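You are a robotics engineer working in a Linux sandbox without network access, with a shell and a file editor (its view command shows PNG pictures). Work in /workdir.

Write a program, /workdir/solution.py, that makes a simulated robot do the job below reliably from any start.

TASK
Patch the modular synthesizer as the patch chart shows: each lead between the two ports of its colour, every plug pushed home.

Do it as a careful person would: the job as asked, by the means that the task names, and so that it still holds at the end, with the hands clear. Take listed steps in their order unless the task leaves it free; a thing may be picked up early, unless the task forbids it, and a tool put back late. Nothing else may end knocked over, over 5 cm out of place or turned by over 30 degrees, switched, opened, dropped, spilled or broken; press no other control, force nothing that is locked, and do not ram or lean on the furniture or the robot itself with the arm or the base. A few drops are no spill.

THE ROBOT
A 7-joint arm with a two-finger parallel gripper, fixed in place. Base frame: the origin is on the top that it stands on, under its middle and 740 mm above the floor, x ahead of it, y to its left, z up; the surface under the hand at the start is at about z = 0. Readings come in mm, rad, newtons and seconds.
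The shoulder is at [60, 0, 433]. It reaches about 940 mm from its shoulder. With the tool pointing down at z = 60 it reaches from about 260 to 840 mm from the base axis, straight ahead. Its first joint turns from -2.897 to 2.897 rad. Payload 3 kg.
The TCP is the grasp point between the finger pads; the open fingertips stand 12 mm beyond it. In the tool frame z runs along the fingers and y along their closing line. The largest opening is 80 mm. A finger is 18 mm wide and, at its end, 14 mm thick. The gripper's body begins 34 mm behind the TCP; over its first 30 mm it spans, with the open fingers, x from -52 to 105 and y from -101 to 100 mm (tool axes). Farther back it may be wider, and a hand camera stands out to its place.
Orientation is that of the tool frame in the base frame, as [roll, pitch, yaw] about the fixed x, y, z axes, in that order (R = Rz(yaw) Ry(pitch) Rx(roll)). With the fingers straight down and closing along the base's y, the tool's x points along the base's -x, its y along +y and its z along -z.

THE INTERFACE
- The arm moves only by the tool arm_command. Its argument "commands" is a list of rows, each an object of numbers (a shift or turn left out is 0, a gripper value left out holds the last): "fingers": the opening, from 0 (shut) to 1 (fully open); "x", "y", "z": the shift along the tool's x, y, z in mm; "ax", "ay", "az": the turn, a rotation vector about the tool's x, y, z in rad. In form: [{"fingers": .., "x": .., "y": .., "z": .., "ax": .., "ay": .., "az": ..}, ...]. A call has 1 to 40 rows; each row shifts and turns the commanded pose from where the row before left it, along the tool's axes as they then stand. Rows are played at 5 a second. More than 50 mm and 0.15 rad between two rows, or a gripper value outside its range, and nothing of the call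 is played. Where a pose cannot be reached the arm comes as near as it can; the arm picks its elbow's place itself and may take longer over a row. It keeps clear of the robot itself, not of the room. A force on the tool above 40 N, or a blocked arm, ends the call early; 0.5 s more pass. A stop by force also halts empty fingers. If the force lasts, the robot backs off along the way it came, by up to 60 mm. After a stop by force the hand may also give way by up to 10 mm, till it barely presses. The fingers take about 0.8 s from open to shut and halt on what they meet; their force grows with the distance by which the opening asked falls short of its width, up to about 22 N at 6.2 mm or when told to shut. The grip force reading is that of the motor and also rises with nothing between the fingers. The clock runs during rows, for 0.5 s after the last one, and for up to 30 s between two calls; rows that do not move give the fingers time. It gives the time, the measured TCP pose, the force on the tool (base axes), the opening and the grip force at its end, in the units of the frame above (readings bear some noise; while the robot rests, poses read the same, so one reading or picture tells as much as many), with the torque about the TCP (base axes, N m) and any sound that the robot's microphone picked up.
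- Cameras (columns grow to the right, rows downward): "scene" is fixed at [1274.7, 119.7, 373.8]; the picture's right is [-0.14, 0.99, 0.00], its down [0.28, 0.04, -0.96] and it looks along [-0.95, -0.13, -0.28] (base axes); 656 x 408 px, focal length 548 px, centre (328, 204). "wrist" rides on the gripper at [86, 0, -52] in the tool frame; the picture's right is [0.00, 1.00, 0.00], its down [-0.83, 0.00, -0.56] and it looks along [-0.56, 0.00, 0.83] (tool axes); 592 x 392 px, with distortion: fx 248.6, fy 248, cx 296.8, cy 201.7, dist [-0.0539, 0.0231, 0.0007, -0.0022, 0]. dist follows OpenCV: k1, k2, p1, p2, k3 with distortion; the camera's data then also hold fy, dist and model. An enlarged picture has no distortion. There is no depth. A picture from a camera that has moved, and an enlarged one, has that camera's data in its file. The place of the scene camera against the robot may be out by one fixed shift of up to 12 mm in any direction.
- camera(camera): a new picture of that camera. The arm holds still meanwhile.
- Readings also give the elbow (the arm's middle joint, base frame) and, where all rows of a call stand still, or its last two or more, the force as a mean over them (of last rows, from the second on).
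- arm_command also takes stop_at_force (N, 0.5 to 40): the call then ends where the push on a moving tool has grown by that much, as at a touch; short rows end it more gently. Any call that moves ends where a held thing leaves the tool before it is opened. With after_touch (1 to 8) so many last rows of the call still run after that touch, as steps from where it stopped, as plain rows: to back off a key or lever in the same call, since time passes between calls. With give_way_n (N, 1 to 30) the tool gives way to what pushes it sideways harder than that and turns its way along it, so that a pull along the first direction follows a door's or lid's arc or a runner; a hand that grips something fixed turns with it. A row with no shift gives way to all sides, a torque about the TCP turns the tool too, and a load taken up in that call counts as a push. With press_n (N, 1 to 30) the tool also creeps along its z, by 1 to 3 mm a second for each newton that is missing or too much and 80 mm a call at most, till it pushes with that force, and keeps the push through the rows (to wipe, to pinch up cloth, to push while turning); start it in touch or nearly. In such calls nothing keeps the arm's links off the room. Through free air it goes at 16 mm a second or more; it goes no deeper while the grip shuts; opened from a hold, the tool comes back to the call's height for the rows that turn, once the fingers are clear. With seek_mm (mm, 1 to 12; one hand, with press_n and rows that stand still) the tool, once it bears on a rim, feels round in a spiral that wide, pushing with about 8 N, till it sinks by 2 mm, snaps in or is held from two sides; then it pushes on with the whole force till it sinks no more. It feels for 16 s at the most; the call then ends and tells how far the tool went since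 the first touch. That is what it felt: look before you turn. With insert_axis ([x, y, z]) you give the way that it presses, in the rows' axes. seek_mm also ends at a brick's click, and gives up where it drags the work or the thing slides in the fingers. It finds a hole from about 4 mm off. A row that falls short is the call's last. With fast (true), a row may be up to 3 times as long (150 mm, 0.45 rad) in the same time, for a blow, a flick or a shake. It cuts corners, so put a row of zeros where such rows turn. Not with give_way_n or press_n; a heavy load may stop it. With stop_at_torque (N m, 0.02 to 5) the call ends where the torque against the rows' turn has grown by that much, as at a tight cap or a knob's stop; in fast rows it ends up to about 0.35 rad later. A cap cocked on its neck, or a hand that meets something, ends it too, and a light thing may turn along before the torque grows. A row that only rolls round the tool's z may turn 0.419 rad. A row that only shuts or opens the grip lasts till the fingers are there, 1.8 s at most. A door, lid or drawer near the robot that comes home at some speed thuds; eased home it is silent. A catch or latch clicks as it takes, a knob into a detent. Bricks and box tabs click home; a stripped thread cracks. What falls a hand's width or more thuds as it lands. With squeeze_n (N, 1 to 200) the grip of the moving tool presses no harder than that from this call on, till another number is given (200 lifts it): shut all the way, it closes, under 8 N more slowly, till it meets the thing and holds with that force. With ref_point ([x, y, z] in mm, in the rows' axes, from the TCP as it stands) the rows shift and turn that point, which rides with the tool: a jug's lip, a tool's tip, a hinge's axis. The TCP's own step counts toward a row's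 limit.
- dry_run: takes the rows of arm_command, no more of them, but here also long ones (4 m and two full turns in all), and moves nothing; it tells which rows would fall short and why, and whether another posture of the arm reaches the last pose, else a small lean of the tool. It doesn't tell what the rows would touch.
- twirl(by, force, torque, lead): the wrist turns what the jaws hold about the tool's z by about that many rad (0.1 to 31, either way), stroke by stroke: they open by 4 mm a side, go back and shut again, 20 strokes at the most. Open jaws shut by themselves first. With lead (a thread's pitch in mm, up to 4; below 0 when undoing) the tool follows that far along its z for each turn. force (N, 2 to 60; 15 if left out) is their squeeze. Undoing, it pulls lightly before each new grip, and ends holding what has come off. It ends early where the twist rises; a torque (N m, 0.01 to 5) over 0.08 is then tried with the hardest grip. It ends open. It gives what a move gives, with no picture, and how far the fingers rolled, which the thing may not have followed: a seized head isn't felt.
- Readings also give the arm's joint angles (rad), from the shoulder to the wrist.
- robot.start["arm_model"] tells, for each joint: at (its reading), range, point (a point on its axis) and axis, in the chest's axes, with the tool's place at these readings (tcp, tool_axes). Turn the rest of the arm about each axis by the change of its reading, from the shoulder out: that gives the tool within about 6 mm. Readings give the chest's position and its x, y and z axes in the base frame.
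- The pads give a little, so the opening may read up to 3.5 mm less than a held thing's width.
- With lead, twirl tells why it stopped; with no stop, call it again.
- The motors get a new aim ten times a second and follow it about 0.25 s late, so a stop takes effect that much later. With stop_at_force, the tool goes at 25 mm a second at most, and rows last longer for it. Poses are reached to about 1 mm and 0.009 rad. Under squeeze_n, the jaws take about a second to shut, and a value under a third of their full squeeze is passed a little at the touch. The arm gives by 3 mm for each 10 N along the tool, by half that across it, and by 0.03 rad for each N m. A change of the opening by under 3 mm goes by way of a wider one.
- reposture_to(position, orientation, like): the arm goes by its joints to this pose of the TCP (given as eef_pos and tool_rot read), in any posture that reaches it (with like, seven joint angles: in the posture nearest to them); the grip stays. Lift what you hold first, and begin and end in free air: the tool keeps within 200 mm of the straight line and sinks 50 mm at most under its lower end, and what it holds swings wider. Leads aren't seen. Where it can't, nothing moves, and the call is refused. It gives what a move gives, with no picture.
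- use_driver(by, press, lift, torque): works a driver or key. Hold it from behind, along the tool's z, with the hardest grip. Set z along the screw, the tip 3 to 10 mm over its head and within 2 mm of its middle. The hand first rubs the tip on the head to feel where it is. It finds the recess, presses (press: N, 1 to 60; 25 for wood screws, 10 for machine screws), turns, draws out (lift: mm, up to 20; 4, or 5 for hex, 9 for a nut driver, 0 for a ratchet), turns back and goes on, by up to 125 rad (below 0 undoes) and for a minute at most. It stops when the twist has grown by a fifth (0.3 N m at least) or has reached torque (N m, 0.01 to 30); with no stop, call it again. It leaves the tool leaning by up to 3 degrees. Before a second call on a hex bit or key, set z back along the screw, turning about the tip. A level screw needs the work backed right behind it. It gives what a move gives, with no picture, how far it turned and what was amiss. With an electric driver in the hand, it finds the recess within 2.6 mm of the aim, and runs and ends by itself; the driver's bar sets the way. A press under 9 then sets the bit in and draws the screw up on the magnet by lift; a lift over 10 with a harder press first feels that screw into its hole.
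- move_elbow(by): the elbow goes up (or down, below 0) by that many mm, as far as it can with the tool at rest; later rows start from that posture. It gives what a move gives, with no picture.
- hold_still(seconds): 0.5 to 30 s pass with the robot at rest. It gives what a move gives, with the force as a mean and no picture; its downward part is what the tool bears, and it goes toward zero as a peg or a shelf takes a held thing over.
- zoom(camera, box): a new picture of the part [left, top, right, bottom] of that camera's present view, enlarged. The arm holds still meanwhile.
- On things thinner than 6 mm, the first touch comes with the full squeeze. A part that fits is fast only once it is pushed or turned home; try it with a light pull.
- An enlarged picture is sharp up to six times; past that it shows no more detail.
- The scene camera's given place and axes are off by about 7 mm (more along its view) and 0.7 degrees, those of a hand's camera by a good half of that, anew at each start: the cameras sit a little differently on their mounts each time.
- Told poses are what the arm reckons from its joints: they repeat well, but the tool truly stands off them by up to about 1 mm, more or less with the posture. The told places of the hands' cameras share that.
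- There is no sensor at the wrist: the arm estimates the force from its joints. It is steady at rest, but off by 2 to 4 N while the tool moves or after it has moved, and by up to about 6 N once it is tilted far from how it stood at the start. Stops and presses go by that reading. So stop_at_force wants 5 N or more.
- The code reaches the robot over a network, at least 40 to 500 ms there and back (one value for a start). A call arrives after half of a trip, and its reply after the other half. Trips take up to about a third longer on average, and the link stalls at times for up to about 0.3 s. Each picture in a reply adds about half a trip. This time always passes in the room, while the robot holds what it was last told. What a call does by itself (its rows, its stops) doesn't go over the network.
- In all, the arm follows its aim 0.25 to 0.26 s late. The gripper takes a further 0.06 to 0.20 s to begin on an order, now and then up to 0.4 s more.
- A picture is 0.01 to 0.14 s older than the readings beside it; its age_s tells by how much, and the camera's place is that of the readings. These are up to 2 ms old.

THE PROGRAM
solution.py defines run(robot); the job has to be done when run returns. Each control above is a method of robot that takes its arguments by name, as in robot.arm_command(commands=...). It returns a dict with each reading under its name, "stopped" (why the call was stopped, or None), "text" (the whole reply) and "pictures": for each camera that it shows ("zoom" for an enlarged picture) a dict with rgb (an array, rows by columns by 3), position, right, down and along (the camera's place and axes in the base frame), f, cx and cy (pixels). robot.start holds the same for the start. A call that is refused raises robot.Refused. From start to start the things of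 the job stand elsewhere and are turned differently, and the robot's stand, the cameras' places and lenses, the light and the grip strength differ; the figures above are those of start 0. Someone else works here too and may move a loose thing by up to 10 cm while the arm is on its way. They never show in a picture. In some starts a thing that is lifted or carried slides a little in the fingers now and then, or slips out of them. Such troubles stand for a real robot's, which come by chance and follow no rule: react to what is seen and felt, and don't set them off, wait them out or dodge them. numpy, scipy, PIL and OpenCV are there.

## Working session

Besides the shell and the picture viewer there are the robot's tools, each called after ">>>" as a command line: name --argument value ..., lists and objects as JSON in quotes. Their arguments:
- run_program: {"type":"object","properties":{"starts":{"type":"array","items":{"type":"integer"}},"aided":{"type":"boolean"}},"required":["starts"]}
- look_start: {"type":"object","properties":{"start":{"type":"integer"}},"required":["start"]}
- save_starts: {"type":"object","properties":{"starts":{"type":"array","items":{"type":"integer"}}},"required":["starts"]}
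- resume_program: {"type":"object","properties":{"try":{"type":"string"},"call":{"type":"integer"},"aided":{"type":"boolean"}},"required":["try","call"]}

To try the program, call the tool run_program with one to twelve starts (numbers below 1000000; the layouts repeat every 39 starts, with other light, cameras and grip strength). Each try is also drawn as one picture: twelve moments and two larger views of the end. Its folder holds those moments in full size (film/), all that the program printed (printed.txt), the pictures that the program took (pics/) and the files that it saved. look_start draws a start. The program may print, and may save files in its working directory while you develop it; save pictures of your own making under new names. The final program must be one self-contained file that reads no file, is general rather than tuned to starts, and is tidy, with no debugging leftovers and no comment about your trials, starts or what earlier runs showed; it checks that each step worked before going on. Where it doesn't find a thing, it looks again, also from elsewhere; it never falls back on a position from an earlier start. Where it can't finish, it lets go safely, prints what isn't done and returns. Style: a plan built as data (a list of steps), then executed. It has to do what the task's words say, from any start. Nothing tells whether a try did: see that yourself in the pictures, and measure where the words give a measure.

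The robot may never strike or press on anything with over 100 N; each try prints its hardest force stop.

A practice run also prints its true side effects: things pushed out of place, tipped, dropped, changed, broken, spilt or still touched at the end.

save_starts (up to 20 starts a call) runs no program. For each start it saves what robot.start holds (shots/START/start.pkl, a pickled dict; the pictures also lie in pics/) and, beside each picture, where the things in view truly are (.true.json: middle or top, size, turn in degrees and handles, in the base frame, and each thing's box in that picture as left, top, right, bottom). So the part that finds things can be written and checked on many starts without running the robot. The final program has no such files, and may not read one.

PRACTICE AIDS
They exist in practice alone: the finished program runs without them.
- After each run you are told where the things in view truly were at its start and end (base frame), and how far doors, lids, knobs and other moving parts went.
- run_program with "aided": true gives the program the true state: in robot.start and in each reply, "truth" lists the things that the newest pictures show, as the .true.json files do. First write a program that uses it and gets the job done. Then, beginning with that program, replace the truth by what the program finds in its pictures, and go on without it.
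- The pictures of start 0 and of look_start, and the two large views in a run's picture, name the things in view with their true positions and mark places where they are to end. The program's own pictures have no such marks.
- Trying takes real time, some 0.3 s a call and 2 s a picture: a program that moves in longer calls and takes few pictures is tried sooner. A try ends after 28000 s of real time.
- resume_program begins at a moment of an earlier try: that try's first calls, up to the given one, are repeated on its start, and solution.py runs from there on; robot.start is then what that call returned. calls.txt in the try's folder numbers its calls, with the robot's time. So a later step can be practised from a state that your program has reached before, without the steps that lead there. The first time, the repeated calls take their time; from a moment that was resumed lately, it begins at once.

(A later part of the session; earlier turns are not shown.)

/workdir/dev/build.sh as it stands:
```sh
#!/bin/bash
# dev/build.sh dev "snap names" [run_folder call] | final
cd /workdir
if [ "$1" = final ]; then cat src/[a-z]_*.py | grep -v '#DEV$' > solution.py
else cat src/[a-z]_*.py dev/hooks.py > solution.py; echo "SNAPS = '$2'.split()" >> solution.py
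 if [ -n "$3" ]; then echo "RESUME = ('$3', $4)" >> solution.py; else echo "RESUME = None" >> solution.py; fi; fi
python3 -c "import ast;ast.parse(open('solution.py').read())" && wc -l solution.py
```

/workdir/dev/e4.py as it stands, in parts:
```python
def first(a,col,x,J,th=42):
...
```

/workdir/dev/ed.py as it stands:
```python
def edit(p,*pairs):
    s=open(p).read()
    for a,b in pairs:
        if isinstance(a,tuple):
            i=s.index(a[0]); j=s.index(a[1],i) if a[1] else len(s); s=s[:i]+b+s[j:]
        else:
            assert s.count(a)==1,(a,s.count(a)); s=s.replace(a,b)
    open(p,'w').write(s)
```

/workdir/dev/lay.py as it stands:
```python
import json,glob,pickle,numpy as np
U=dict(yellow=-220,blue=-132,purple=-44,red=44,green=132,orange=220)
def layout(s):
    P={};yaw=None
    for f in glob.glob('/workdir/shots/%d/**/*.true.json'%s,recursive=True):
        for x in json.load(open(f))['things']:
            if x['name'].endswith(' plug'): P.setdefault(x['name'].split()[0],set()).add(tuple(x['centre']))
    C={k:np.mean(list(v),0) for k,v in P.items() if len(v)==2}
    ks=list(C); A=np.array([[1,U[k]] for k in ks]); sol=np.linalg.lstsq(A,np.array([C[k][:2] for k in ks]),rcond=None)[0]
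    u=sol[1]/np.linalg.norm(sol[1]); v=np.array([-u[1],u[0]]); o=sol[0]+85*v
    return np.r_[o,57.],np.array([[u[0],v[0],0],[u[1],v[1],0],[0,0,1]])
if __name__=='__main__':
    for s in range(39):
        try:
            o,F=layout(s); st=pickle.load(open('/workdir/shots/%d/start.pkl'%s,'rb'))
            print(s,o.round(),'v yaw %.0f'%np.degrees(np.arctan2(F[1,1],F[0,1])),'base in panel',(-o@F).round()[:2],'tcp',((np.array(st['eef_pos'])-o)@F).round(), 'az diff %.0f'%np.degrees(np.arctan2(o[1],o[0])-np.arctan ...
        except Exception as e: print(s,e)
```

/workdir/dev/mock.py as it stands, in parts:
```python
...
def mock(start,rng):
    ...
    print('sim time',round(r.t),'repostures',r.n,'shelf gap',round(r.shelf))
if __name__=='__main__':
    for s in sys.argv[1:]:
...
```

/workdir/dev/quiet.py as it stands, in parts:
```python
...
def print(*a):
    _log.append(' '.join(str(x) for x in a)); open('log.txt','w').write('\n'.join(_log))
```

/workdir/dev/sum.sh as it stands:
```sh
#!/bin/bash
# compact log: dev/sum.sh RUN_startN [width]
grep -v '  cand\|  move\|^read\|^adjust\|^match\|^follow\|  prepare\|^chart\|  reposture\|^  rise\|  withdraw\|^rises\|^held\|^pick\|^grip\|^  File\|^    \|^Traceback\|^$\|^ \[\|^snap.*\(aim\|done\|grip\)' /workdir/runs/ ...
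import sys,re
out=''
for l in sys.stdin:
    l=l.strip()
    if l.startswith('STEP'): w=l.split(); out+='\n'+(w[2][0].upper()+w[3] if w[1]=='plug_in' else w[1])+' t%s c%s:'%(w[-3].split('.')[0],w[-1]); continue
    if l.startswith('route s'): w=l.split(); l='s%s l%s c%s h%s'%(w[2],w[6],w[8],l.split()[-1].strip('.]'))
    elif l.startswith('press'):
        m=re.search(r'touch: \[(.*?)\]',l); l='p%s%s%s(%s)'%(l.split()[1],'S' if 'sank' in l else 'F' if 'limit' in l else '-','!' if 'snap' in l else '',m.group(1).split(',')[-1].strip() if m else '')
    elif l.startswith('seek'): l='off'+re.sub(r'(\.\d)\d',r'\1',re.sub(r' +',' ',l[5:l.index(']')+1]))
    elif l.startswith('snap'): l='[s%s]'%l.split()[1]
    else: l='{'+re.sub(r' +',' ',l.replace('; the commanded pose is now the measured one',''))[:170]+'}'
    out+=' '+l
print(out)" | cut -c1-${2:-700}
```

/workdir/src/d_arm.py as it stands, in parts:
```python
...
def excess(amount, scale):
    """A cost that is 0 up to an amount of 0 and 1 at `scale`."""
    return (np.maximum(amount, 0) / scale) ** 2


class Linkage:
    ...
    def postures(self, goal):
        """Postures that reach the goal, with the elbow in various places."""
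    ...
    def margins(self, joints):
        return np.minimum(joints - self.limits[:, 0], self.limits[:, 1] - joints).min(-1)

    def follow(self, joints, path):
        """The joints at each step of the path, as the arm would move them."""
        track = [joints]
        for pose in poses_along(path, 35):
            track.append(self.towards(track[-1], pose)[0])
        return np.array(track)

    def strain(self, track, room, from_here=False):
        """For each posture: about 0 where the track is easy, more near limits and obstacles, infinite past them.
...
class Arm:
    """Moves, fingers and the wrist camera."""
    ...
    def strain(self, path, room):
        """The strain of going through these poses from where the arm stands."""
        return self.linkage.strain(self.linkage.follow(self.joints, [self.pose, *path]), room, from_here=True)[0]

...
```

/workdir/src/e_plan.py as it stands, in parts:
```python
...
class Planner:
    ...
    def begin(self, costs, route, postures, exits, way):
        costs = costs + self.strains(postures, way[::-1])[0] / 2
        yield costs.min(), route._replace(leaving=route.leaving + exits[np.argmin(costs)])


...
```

```bash
cd /workdir && cat dev/offline.py | head -20; cat > /tmp/dbg.py <<'EOF'
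import sys
sys.argv=['x']
src=open('/workdir/dev/mock.py').read().replace("if __name__=='__main__':","if 0:")
exec(src)
orig=Arm.prepare
def prep(self,first,rest,room):
    ok=orig(self,first,rest,room)
    if not ok:
        L=self.linkage; P=L.postures(first[-1]); back=L.follow(P,first[::-1]); fw=L.follow(back[-1],first+rest)
        print('n',len(P))
        sb=L.strain(back,room); sf=L.strain(fw,room)
        for k in range(len(P)):
            print(k,P[k].round(2),'back %.1f m %.2f j %.2f'%(sb[k],L.margins(back[:,k]).min(),np.abs(np.diff(back[:,k],axis=0)).max()),'fw %.1f m %.2f j %.2f'%(sf[k],L.margins(fw[:,k]).min(),np.abs(np.diff(fw[:,k],axis=0)).max()), np.abs(fw[len(back)-1,k]-P[k]).max().round(2), back[-1,k].round(2))
        raise SystemExit
    return ok
Arm.prepare=prep
mock(11,np.random.default_rng(11))
EOF
timeout 500 python3 /tmp/dbg.py | cut -c1-220
```

```text
import sys,glob,json,pickle,os,time
import numpy as np,cv2
np.set_printoptions(precision=2,suppress=True,linewidth=170)
def trace(*a): print(*[round(float(x),3) if isinstance(x,(float,np.floating)) else x for x in a])
exec(''.join(open(f).read() for f in sorted(glob.glob('/workdir/src/[a-z]_*.py'))))
def pic(f):
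    if f.endswith('.pkl'): return pickle.load(open(f,'rb'))['pic']
    p=json.load(open(f[:-4]+'.json')); p['rgb']=cv2.imread(f)[:,:,::-1].copy(); return p
sys.path.insert(0,'/workdir/dev')
from lay import layout
def draw(sils,plugs,name='view/m.png',half=40,k=5,centres=None):
    rows=[]
    for j,p in enumerate(plugs):
        row=[]
        for s in sils:
            c=s.view.project(middle_of(p))[0]; M=np.array([[k,0,k*(half-c[0])],[0,k,k*(half-c[1])]],float)
            im=cv2.warpAffine(s.view.rgb,M,(2*half*k,2*half*k),flags=cv2.INTER_CUBIC)[:,:,::-1].copy()
            M2=np.array([[k/2,0,k*(half-c[0])-k/4],[0,k/2,k*(half-c[1])-k/4]],float); f=cv2.warpAffine(s.field,M2,im.shape[:2],borderValue=-9)
            cs,_=cv2.findContours((f>0).astype(np.uint8),cv2.RETR_LIST,cv2.CHAIN_APPROX_NONE); cv2.drawContours(im,cs,-1,(255,255,255),1)
            P,cl=outline(p,s.view.pose.at)
shelf at start 294
survey views 1 3 4 shelf 189
purple 5B    route slant 40 skew -0 lean 40 cost 5.1 grip 3.0 n 159 via [ -35. -163.   74.] [ -6. -29.  28.]
purple 3B    route slant 48 skew 0 lean 170 cost 2.0 grip 0.7 n 130 via [-15. -84.  50.] [ -5. -30.  28.]
orange 4B    route slant 43 skew -0 lean 40 cost 10.3 grip 1.8 n 242 via [ -35. -163.   74.] [ -6. -29.  73.]
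       margin 0.29 cpu 12.2
orange 5F    route slant 54 skew -21 lean 150 cost 4.8 grip 3.6 n 185 via [-42. -74.  50.] [-15. -26.  28.]
blue   2B    route slant 40 skew -0 lean 30 cost 11.7 grip 3.0 n 234 via [  26. -150.   74.] [  5. -30.  28.]
n 15
0 [-1.35 -1.27  2.26  2.4   1.02  0.36  1.18] back inf m 0.36 j 0.19 fw inf m 0.35 j 0.18 0.02 [-1.32 -0.63  1.22  2.49  0.7   1.02  0.47]
1 [-1.59 -1.    2.32  2.49  0.16  0.16  1.8 ] back 1.4 m 0.28 j 0.35 fw inf m -0.04 j 0.62 0.42 [-0.84 -0.3   0.78  2.52  0.29  0.85  0.77]
2 [-0.18  0.71  0.61  2.35 -1.63  1.06 -3.43] back inf m -1.74 j 0.61 fw inf m -1.75 j 2.65 0.15 [-0.4  -0.23  0.35  2.53  0.13  0.82 -5.38]
3 [ 0.32  0.59  0.13  2.35 -1.45  0.77 -3.43] back inf m -1.62 j 0.44 fw inf m -1.62 j 0.45 0.1 [ 0.16 -0.22 -0.2   2.53 -0.03  0.82 -5.27]
4 [ 1.6   1.05 -0.82  2.47  0.41  0.18  1.62] back 1.3 m 0.29 j 0.27 fw inf m 0.28 j 0.31 0.21 [ 2.17  0.35 -2.22  2.52  0.38  0.87  0.71]
5 [-1.47 -1.13  2.31  2.44  0.69  0.23  1.41] back 2.3 m 0.31 j 0.21 fw inf m 0.30 j 0.23 0.08 [-1.14 -0.44  1.08  2.51  0.5   0.91  0.62]
6 [ 0.64  0.6  -0.18  2.36 -1.33  0.62 -3.47] back inf m -1.53 j 0.36 fw inf m -1.53 j 0.38 0.09 [ 0.52 -0.25 -0.56  2.53 -0.15  0.83 -5.18]
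7 [ 1.75  1.22 -0.86  2.41  0.93  0.31  1.25] back inf m 0.34 j 0.20 fw inf m 0.33 j 0.20 0.02 [ 1.87  0.56 -1.96  2.49  0.63  0.98  0.52]
8 [-1.53 -1.06  2.32  2.47  0.44  0.19  1.59] back 1.4 m 0.29 j 0.26 fw inf m 0.28 j 0.29 0.2 [-1.   -0.36  0.94  2.52  0.39  0.87  0.7 ]
9 [ 0.94  0.65 -0.47  2.38 -1.17  0.46 -3.54] back inf m -1.37 j 0.32 fw inf m -1.37 j 0.33 0.06 [ 0.91 -0.36 -0.95  2.52 -0.36  0.87 -5.02]
10 [ 1.66  1.11 -0.83  2.45  0.65  0.22  1.44] back 1.9 m 0.30 j 0.22 fw inf m 0.29 j 0.23 0.1 [ 2.02  0.42 -2.09  2.51  0.48  0.9   0.63]
11 [ 1.52  0.96 -0.82  2.49 -0.    0.16  1.92] back 3.6 m 0.15 j 0.43 fw inf m -0.25 j 0.72 0.53 [ 2.38  0.28 -2.43  2.53  0.25  0.84  0.8 ]
12 [ 1.95  1.49 -0.96  2.37  1.3   0.58  1.04] back inf m 0.24 j 0.15 fw inf m 0.28 j 0.15 0.03 [ 1.68  0.92 -1.84  2.45  0.95  1.23  0.3 ]
13 [-2.2  -0.65  2.68  2.38 -1.17  0.46 -3.54] back inf m -1.37 j 0.32 fw inf m -1.37 j 0.33 0.06 [-2.24  0.36  2.19  2.52 -0.36  0.87 -5.02]
14 [-1.19 -1.49  2.18  2.37  1.3   0.58  1.04] back inf m 0.24 j 0.15 fw inf m 0.28 j 0.15 0.03 [-1.46 -0.92  1.3   2.45  0.95  1.23  0.3 ]
```

```bash
cd /workdir && for s in 77 51 21 14 15 16; do echo "== $s"; dev/sum.sh 025_start$s 420; done
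```

```text
== 77

survey t0 c0:
P5B t27 c23: s43 l30 c3.0 h28 p11S!(-12.9) off[-0.3 -1.7 -1.0]
P3B t90 c52: s-62 l-180 c8.1 h28 p11S!(-6.1) off[-0.5 1.4 2.7]
O4B t164 c76: s43 l20 c5.2 h73 {TROUBLE the way to the jack is out of reach} [s3] {SETBACK the way to the jack is out of reach} [s4]
O4B t211 c98: s36 l0 c9.4 h73 p11S!(-12.7) off[-0.9 -1.4 -1.0]
O5F t264 c125: s-84 l-180 c8.2 h28 p11S!(-6.0) off[-0.3 1.3 0.3]
B2B t319 c149: s43 l30 c2.9 h28 p11S!(-13.0) off[-0.7 -1.2 -0.9]
B4F t380 c178: s54 l150 c4.3 h28 p11S!(-6.0) off[-0.0 0.1 -1.0]
Y1B t446 c204: s43 l30 c3.4 h28 p11S!(-4.8) off[ 0.3 -0.9 -0.2]
Y3F t507 c231: s54 l150 c2.7 h28 p11S!(-5.8) off[-0.0 0.3 -0.9]
G0B t560 c257: s43 l0 c3.2 h28 p11S!(-5.9) off[-0.3 -0.9 -0.8]
G2F t628 c288: s-62 l-180 c3.7 h28 p11S!(-5.8) off[-0.4 0.8 2.2]
R0F t684 c314: s43 l90 c5.0 h28 p11S!(-12.9) off[ 0.7 -0.2 -0.9]
R1F t755 c345: s-84 l-180 c5.8 h28 p11S!(-5.7) off[-0.3 0.1 0.6]
inspect t811 c369: {real time 1635.39}
== 51

survey t0 c0:
P5B t25 c23: s43 l30 c2.8 h28 p11S(-9.8) p18S!(-4.8) off[ 0.8 -0.9 0.4]
P3B t99 c53: s36 l-180 c11.1 h28 p11S!(-5.0) off[0.1 0.6 1.7]
O4B t167 c79: s43 l20 c8.6 h73 p11S!(-5.8) off[ 0.2 -1.0 1.5 ]
O5F t222 c106: s40 l160 c8.2 h28 p11S(-10.5) p18-(-5.1) off[-0.7 -0.9 -3.8] {stands [-0.67 -0.93 2.57] [-0. -0.05 -1. ]} p22S!(-5.2)
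B2B t310 c137: s43 l-10 c2.9 h28 p11S!(-5.6) off[-0.2 -0.7 1.7]
B4F t365 c164: s-62 l-180 c4.8 h28 p11S!(-5.7) off[0.2 1.5 1.0]
Y1B t423 c190: {MOVED [0.2 1.33 0. ] 0.197} s43 l20 c4.2 h28 p11S!(-13.4) off[ 0.5 -1.9 1.3]
Y3F t476 c217: s-84 l-180 c5.6 h28 p11S!(-5.4) off[-0.3 0.0 0.8]
G0B t532 c243: s43 l40 c3.8 h28 p11S!(-6.0) off[-0.0 -0.4 1.1]
G2F t595 c274: s54 l150 c3.6 h28 p11S!(-6.0) off[0.4 0.1 1.6]
R0F t650 c298: s43 l80 c5.6 h28 p11S!(-5.9) off[ 0.1 -0.4 1.0]
R1F t717 c327: s54 l-170 c5.4 h28 p11S!(-5.8) off[-0.3 0.1 1.5]
inspect t771 c351: {real time 1755.354}
== 21

survey t0 c0:
P5B t25 c23: s43 l40 c3.5 h28 p11S!(-5.8) off[ 0.8 -1.4 0.3]
P3B t89 c54: s48 l150 c2.7 h28 p11S!(-5.2) off[ 0.6 -0.0 1.2]
O4B t143 c80: s43 l30 c5.6 h28 p11S(-5.4) p18S!(-3.7) off[ 0.2 -1.4 0.6]
O5F t224 c110: s54 l150 c2.7 h28 p11S!(-5.9) off[0.2 0.4 0.7]
B2B t275 c134: s43 l30 c3.6 h28 p11S!(-5.8) off[-0.0 -0.9 0.3]
B4F t330 c161: s54 l150 c2.6 h28 p11S!(-5.8) off[-0.3 -0.1 0.7]
Y1B t382 c187: s48 l30 c5.6 h28 p11S!(-5.7) off[ 0.4 -0.7 0.7]
Y3F t439 c214: s54 l150 c3.0 h28 p11S!(-5.7) off[0.2 0.4 0.8]
G0B t492 c240: s43 l20 c3.3 h28 p11S!(-5.5) off[ 0.7 -2.2 0.8]
G2F t556 c271: s-62 l-180 c6.2 h28 p11S!(-13.7) off[ 0.1 -2.6 1.6]
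R0F t612 c295: s40 l70 c8.2 h28 p11-(-3.1) off[ 1.1 5.2 10.9] {stands [-0.08 5.75 11.21] [ 0.03 0.02 -1. ]} p11-(-0.8) off[-0.3 5.1 10.9] {stands [ 0.61 4.81 10.31] [-0.05 -0.02 -1. ]} {TROUBLE the red plug has slid too far in the fingers} [s11] {SETBACK the red plug has slid too far in the fingers} [s12]
R0F t728 c340: s36 l90 c11.3 h28 p11S!(-6.1) off[0.0 0.0 0.4]
R1F t789 c369: s-72 l-180 c5.8 h28 p11S!(-5.9) off[-0.3 -0.8 1. ]
inspect t849 c393: {real time 1940.538}
== 14

survey t0 c0:
P5B t25 c23: s43 l40 c3.9 h28 p11S!(-5.8) off[ 0.2 0.4 -0.3]
P3B t90 c52: s-62 l-180 c6.2 h28 p11S!(-6.3) off[-0.3 0.4 0.1]
O4B t153 c78: s43 l40 c10.4 h28 p11S!(-4.6) off[-0.1 0.3 1.5]
O5F t213 c105: s-84 l-180 c5.2 h28 p11S(-4.3) p18S!(-2.0) off[-0.1 0.3 0.3]
B2B t273 c130: s43 l40 c3.7 h28 p11S!(-5.6) off[0.5 0.0 0.2]
B4F t333 c159: s54 l150 c3.1 h28 p11S!(-5.6) off[-0.9 -0.6 -0.5]
Y1B t391 c185: s43 l40 c4.5 h28 p11S!(-6.0) off[ 0.3 0.1 -0.1]
Y3F t447 c212: s-72 l-180 c3.4 h28 p11S!(-6.0) off[-0.2 -0.1 0.2]
G0B t506 c238: s43 l40 c4.8 h28 p11S!(-6.0) off[ 0.2 -0.1 0. ]
G2F t572 c269: s-84 l-180 c6.2 h28 p11S!(-12.0) off[-0.2 -0.0 1. ]
R0F t627 c295: s40 l90 c7.2 h28 p11S!(-5.9) off[ 0.4 0.7 -0.4] {STOP stopped in row 8: the force on the tool changed by as much as was asked; the commanded pos [685.2 -81. 191.9] left [-0.4 -0.43 33.1 ] [0.4, -2.4, 2.3]} [s11]
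R1F t703 c329: s54 l-180 c4.5 h28 p11S!(-5.8) off[-0.8 -0.2 -0.1]
inspect t762 c353: {real time 1600.123}
== 15

survey t0 c0:
P5B t28 c23: s43 l40 c3.5 h28 p11S!(-12.9) off[ 1.0 -0.0 0.5]
P3B t94 c54: s54 l150 c5.4 h28 p11S!(-5.7) off[-0.1 -0.1 0.4]
O4B t163 c80: s40 l30 c6.7 h28 p11S!(-11.7) off[0.8 0.2 1.6]
O5F t219 c107: s-84 l-180 c4.8 h28 p11S!(-5.5) off[-0.0 0.8 -0.1]
B2B t276 c131: s43 l30 c3.1 h28 p11S!(-12.0) off[ 0.6 -0.3 0.7]
B4F t330 c158: s54 l150 c2.6 h28 p11S!(-4.8) off[-0.1 -0.1 1.3]
Y1B t392 c184: s48 l30 c4.0 h28 p11S!(-5.8) off[ 0.3 -0.4 0.1]
Y3F t453 c211: s54 l150 c2.9 h28 p11S!(-5.9) off[0.2 0.2 0.6]
G0B t510 c237: s43 l20 c3.4 h28 p11S!(-12.7) off[-0.1 -0.7 0.2]
G2F t576 c268: s-72 l-180 c4.0 h28 p11S!(-5.6) off[-0.2 0.0 0.5]
R0F t636 c292: s43 l80 c5.2 h28 p11S!(-4.5) off[-0.5 0.4 1.1]
R1F t706 c321: s-84 l-180 c6.9 h28 p11S!(-6.7) off[ 0.0 -0.3 1.9]
inspect t764 c345: {real time 1563.176}
== 16

survey t0 c0:
P5B t27 c23: s40 l40 c5.9 h28 p11S!(-11.5) off[ 0.8 -1.3 2.0]
P3B t92 c54: s-72 l-180 c14.9 h28 p11S!(-5.5) off[0.2 0.4 0.3]
O4B t151 c80: s43 l40 c10.4 h28 p11S(-7.3) p18-(-4.7) off[-0.0 -0.2 2.3] {stands [ 0.15 -0.28 5.71] [ 0.02 0.03 -1. ]} p22S!(-2.0)
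O5F t230 c114: s-84 l-180 c5.2 h28 p11S!(-6.0) off[-0.1 0.8 -1.1]
B2B t282 c138: s40 l50 c7.7 h28 p11S!(-5.8) off[-0.2 -0.3 0.4]
B4F t339 c165: s54 l150 c2.5 h28 p11S(-8.4) p18S!(-4.2) off[ 0.3 -0.0 1.5]
Y1B t407 c192: s43 l40 c4.2 h28 {refused [-2.1 -0.4 2.18 1.95 0.39 1. -1.68] [-0.78 0.39 1.07 2.01 -0.42 0.98 -1.44] it found no way there; nothing moved} {refused [-2.1 -0.4 2.18 1.95 0.39 1. -1.68] [-0.49 0.27 0.74 2.02 -0.22 0.93 -1.56] it found no way there; nothing moved} p11S(-8.3) p18-(-2.1) off[ 1.8 -4.1 4.1] {stands [-8.24 7.67 18.8 ] [ 0.52 -0.63 -0.57]} p11-(-2.7) off[-3.8 -3.8 11.9] {stands [-4.17 -3.46 1
Y1B t564 c251: s40 l80 c6.1 h28 {refused [-2.2 -0.36 2.29 1.95 0.33 0.97 -2.03] [-0.13 0.11 0.46 2.16 -0.06 0.88 -2.59] it found no way there; nothing moved} {refused [-2.2 -0.36 2.29 1.95 0.33 0.97 -2.03] [ 0.23 0.1 0.11 2.16 -0. 0.88 -2.63] it found no way there; nothing moved} {refused [-2.2 -0.36 2.29 1.95 0.33 0.97 -2.03] [-0.8 0.36 1.11 2.06 -0.39 0.96 -1.99] it found no way there; nothing moved} {refused [-2.2
Y3F t625 c283: s-72 l-180 c3.1 h28 p11S!(-5.9) off[-0.1 -0.7 0.9]
G0B t686 c309: s43 l30 c3.4 h28 p11S(-9.4) p18S!(-4.6) off[ 1.4 -3.4 1.1 ]
G2F t766 c341: s54 l150 c4.2 h28 p11S!(-13.3) off[-0.3 -1.3 0.8]
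R0F t830 c365: s43 l80 c5.3 h28 p11S!(-5.5) off[-0.1 -0.5 0.7 ]
R1F t895 c394: s54 l-170 c4.8 h28 p11S!(-5.6) off[-0.2 0.2 1.2]
inspect t948 c418: {real time 2115.951}
```

```bash
cd /workdir && python3 - <<'EOF'
exec(open('dev/ed.py').read())
edit('src/e_plan.py',
("""        costs = costs + self.strains(postures, way[::-1])[0] / 2
        yield costs.min(), route._replace(leaving=route.leaving + exits[np.argmin(costs)])
""","""        \"\"\"Check the way from the hub, and then the whole path forwards, as the joints don't quite retrace their track.\"\"\"
        strains, postures = self.strains(postures, way[::-1])
        costs = costs + strains / 2
        for k in np.argsort(costs)[:3]:
            whole = route._replace(leaving=route.leaving + exits[k])
            path = (whole.carry if whole.lift else whole.descent + whole.carry) + whole.leaving
            if np.isfinite(costs[k]):
                yield costs[k] + excess(self.strains(postures[k:k + 1], path)[0][0] - 3, 2), whole
"""))
EOF
(timeout 560 python3 dev/mock.py 11 9 > /tmp/m11.txt 2>&1 &) ; timeout 560 python3 dev/mock.py 4 0 > /tmp/m4.txt 2>&1; sleep 20; cat /tmp/m11.txt /tmp/m4.txt | cut -c1-100
```

```text
== start 11
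shelf at start 294
survey views 1 3 4 shelf 189
purple 5B    route slant 40 skew -0 lean 40 cost 5.1 grip 3.0 n 159 via [ -35. -163.   74.] [ -6. -2
purple 3B    route slant 48 skew 0 lean 170 cost 2.0 grip 0.7 n 130 via [-15. -84.  50.] [ -5. -30. 
orange 4B    route slant 43 skew -0 lean 40 cost 10.3 grip 1.8 n 242 via [ -35. -163.   74.] [ -6. -
       margin 0.29 cpu 12.1
orange 5F    route slant 54 skew -21 lean 150 cost 4.8 grip 3.6 n 185 via [-42. -74.  50.] [-15. -26
blue   2B    route slant 40 skew -0 lean 30 cost 13.5 grip 3.0 n 303 via [  26. -150.   74.] [  5. -
       margin 0.15 cpu 14.2
blue   4F    route slant 54 skew 12 lean -180 cost 2.8 grip 1.2 n 63 via [  0. -85.  50.] [  0. -30.
yellow 1B    route slant 40 skew -0 lean 20 cost 12.1 grip 3.0 n 293 via [  41. -169.   74.] [  7. -
       margin 0.14 cpu 16.9
yellow 3F    route slant 54 skew -12 lean 170 cost 2.9 grip 2.1 n 43 via [-15. -84.  50.] [ -5. -30.
green  0B    route slant 48 skew -0 lean 20 cost 9.4 grip 1.9 n 323 via [ -39. -145.   74.] [ -8. -2
       margin 0.07 cpu 18.6
green  2F    route slant 43 skew -12 lean -180 cost 3.9 grip 2.6 n 65 via [ -0. -85.  50.] [ -0. -30
red    0F    route slant 40 skew -0 lean 0 cost 15.1 grip 3.0 n 279 via [ -71. -132.   74.] [-14. -2
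       margin 0.09 cpu 16.1
red    1F    route slant 43 skew -21 lean -180 cost 6.3 grip 4.4 n 157 via [ -0. -85.  50.] [ -0. -3
sim time 576 repostures 20 shelf gap 24
== start 9
shelf at start 191
survey views 1 3 4 shelf 115
purple 5B    route slant 43 skew 0 lean -50 cost 6.3 grip 1.8 n 275 via [   2. -193.   74.] [  0. -3
       margin 0.24 cpu 12.4
purple 3B    route slant 54 skew 0 lean -180 cost 1.9 grip 0.7 n 66 via [  0. -85.  50.] [ -0. -30. 
orange 4B    route slant 43 skew 0 lean -40 cost 14.1 grip 1.8 n 237 via [-167.    7.  120.] [-30.  
       margin 0.35 cpu 13.0
orange 5F    route slant 54 skew -12 lean 160 cost 5.3 grip 2.0 n 188 via [-29. -80.  50.] [-10. -28
blue   2B    route slant 40 skew 0 lean -40 cost 16.0 grip 3.0 n 228 via [-110. -103.   74.] [-22. -
blue   4F    route slant 54 skew -12 lean 150 cost 3.3 grip 2.2 n 66 via [-42. -74.  50.] [-15. -26.
yellow 1B    route slant 40 skew 0 lean 110 cost 13.9 grip 3.0 n 255 via [  51. -196.   74.] [  8. -
       margin 0.12 cpu 13.5
yellow 3F    route slant 54 skew 0 lean -170 cost 1.8 grip 0.5 n 83 via [ 15. -84.  50.] [  5. -30. 
green  0B    route slant -54 skew 12 lean 30 cost 18.8 grip 9.9 n 287 via [   4. -150.   74.] [  1. 
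       margin 0.12 cpu 15.1
green  2F    route slant -84 skew -0 lean -180 cost 4.1 grip 2.3 n 82 via [  0. -85.  50.] [  0. -30
red    0F    route slant 40 skew 0 lean -110 cost 15.5 grip 3.0 n 248 via [ -93. -164.   74.] [-15. 
       margin 0.35 cpu 14.1
red    1F    route slant 43 skew -21 lean 170 cost 6.5 grip 4.5 n 98 via [-15. -84.  50.] [ -5. -30.
sim time 600 repostures 24 shelf gap 23
== start 4
shelf at start 252
survey views 1 3 4 shelf 89
purple 5B    route slant 43 skew 0 lean 40 cost 4.5 grip 1.8 n 157 via [ -35. -163.   74.] [ -6. -29
purple 3B    route slant 48 skew 21 lean -170 cost 4.3 grip 3.1 n 101 via [ 15. -84.  50.] [  5. -30
orange 4B    route slant 43 skew 0 lean 40 cost 10.1 grip 1.8 n 230 via [ -35. -163.   74.] [ -6. -2
       margin 0.35 cpu 13.7
orange 5F    route slant 54 skew 0 lean 160 cost 3.3 grip 2.1 n 48 via [-29. -80.  50.] [-10. -28.  
blue   2B    route slant 36 skew 0 lean 40 cost 15.5 grip 7.9 n 266 via [  48. -143.   74.] [  9. -2
       margin 0.16 cpu 15.6
blue   4F    route slant 54 skew 0 lean 170 cost 1.5 grip 0.5 n 75 via [-15. -84.  50.] [ -5. -30.  
yellow 1B    route slant 48 skew 12 lean 40 cost 18.4 grip 2.6 n 303 via [  48. -143.   74.] [  9. -
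       margin 0.10 cpu 19.3
yellow 3F    route slant -84 skew 0 lean -180 cost 5.2 grip 3.4 n 30 via [  0. -85.  50.] [  0. -30.
green  0B    route slant 43 skew 0 lean 30 cost 8.6 grip 1.8 n 280 via [  57. -143.   74.] [ 11. -28
       margin 0.16 cpu 13.6
green  2F    route slant -84 skew -0 lean -180 cost 5.2 grip 3.5 n 26 via [  0. -85.  50.] [  0. -30
red    0F    route slant 40 skew 0 lean -110 cost 15.5 grip 3.0 n 263 via [ -49. -164.   74.] [ -9. 
       margin 0.31 cpu 19.1
red    1F    route slant -84 skew -0 lean -180 cost 7.6 grip 3.8 n 243 via [  0. -85.  50.] [  0. -3
sim time 593 repostures 27 shelf gap 30
== start 0
shelf at start 127
survey views 1 3 4 shelf 106
purple 5B    route slant 40 skew 0 lean 40 cost 6.2 grip 3.0 n 176 via [ -35. -163.   74.] [ -6. -29
purple 3B    route slant 40 skew 12 lean -180 cost 5.0 grip 2.1 n 530 via [  0. -85.  50.] [  0. -30
       margin 0.26 cpu 13.3
orange 4B    route slant 40 skew -12 lean 40 cost 9.9 grip 3.8 n 148 via [ -88. -156.   74.] [-15. -
orange 5F    route slant -72 skew -12 lean -180 cost 5.8 grip 4.2 n 222 via [  0. -85.  50.] [  0. -
blue   2B    route slant 40 skew 0 lean 40 cost 5.3 grip 3.0 n 109 via [ -35. -163.   74.] [ -6. -29
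blue   4F    route slant -72 skew -0 lean -180 cost 3.9 grip 2.4 n 313 via [  0. -85.  50.] [  0. -3
yellow 1B    route slant 43 skew 0 lean 90 cost 5.3 grip 1.8 n 136 via [  -2. -198.   74.] [ -0. -30
yellow 3F    route slant -84 skew 0 lean -180 cost 3.4 grip 2.0 n 174 via [  0. -85.  50.] [  0. -30
green  0B    route slant 43 skew 0 lean 30 cost 4.2 grip 1.8 n 121 via [ -28. -157.   74.] [ -5. -30
green  2F    route slant -84 skew 0 lean -180 cost 3.8 grip 2.0 n 205 via [  0. -85.  50.] [  0. -30
red    0F    route slant 43 skew 0 lean 90 cost 6.4 grip 1.8 n 187 via [  48. -178.   74.] [  8. -29
red    1F    route slant -84 skew -0 lean -180 cost 4.2 grip 2.0 n 134 via [  0. -85.  50.] [  0. -3
sim time 541 repostures 13 shelf gap 99
```

```bash
cd /workdir && rm -rf dev/src_v8 && cp -r src dev/src_v8 && dev/build.sh dev "done setback snag"
```

```text
1785 solution.py
```

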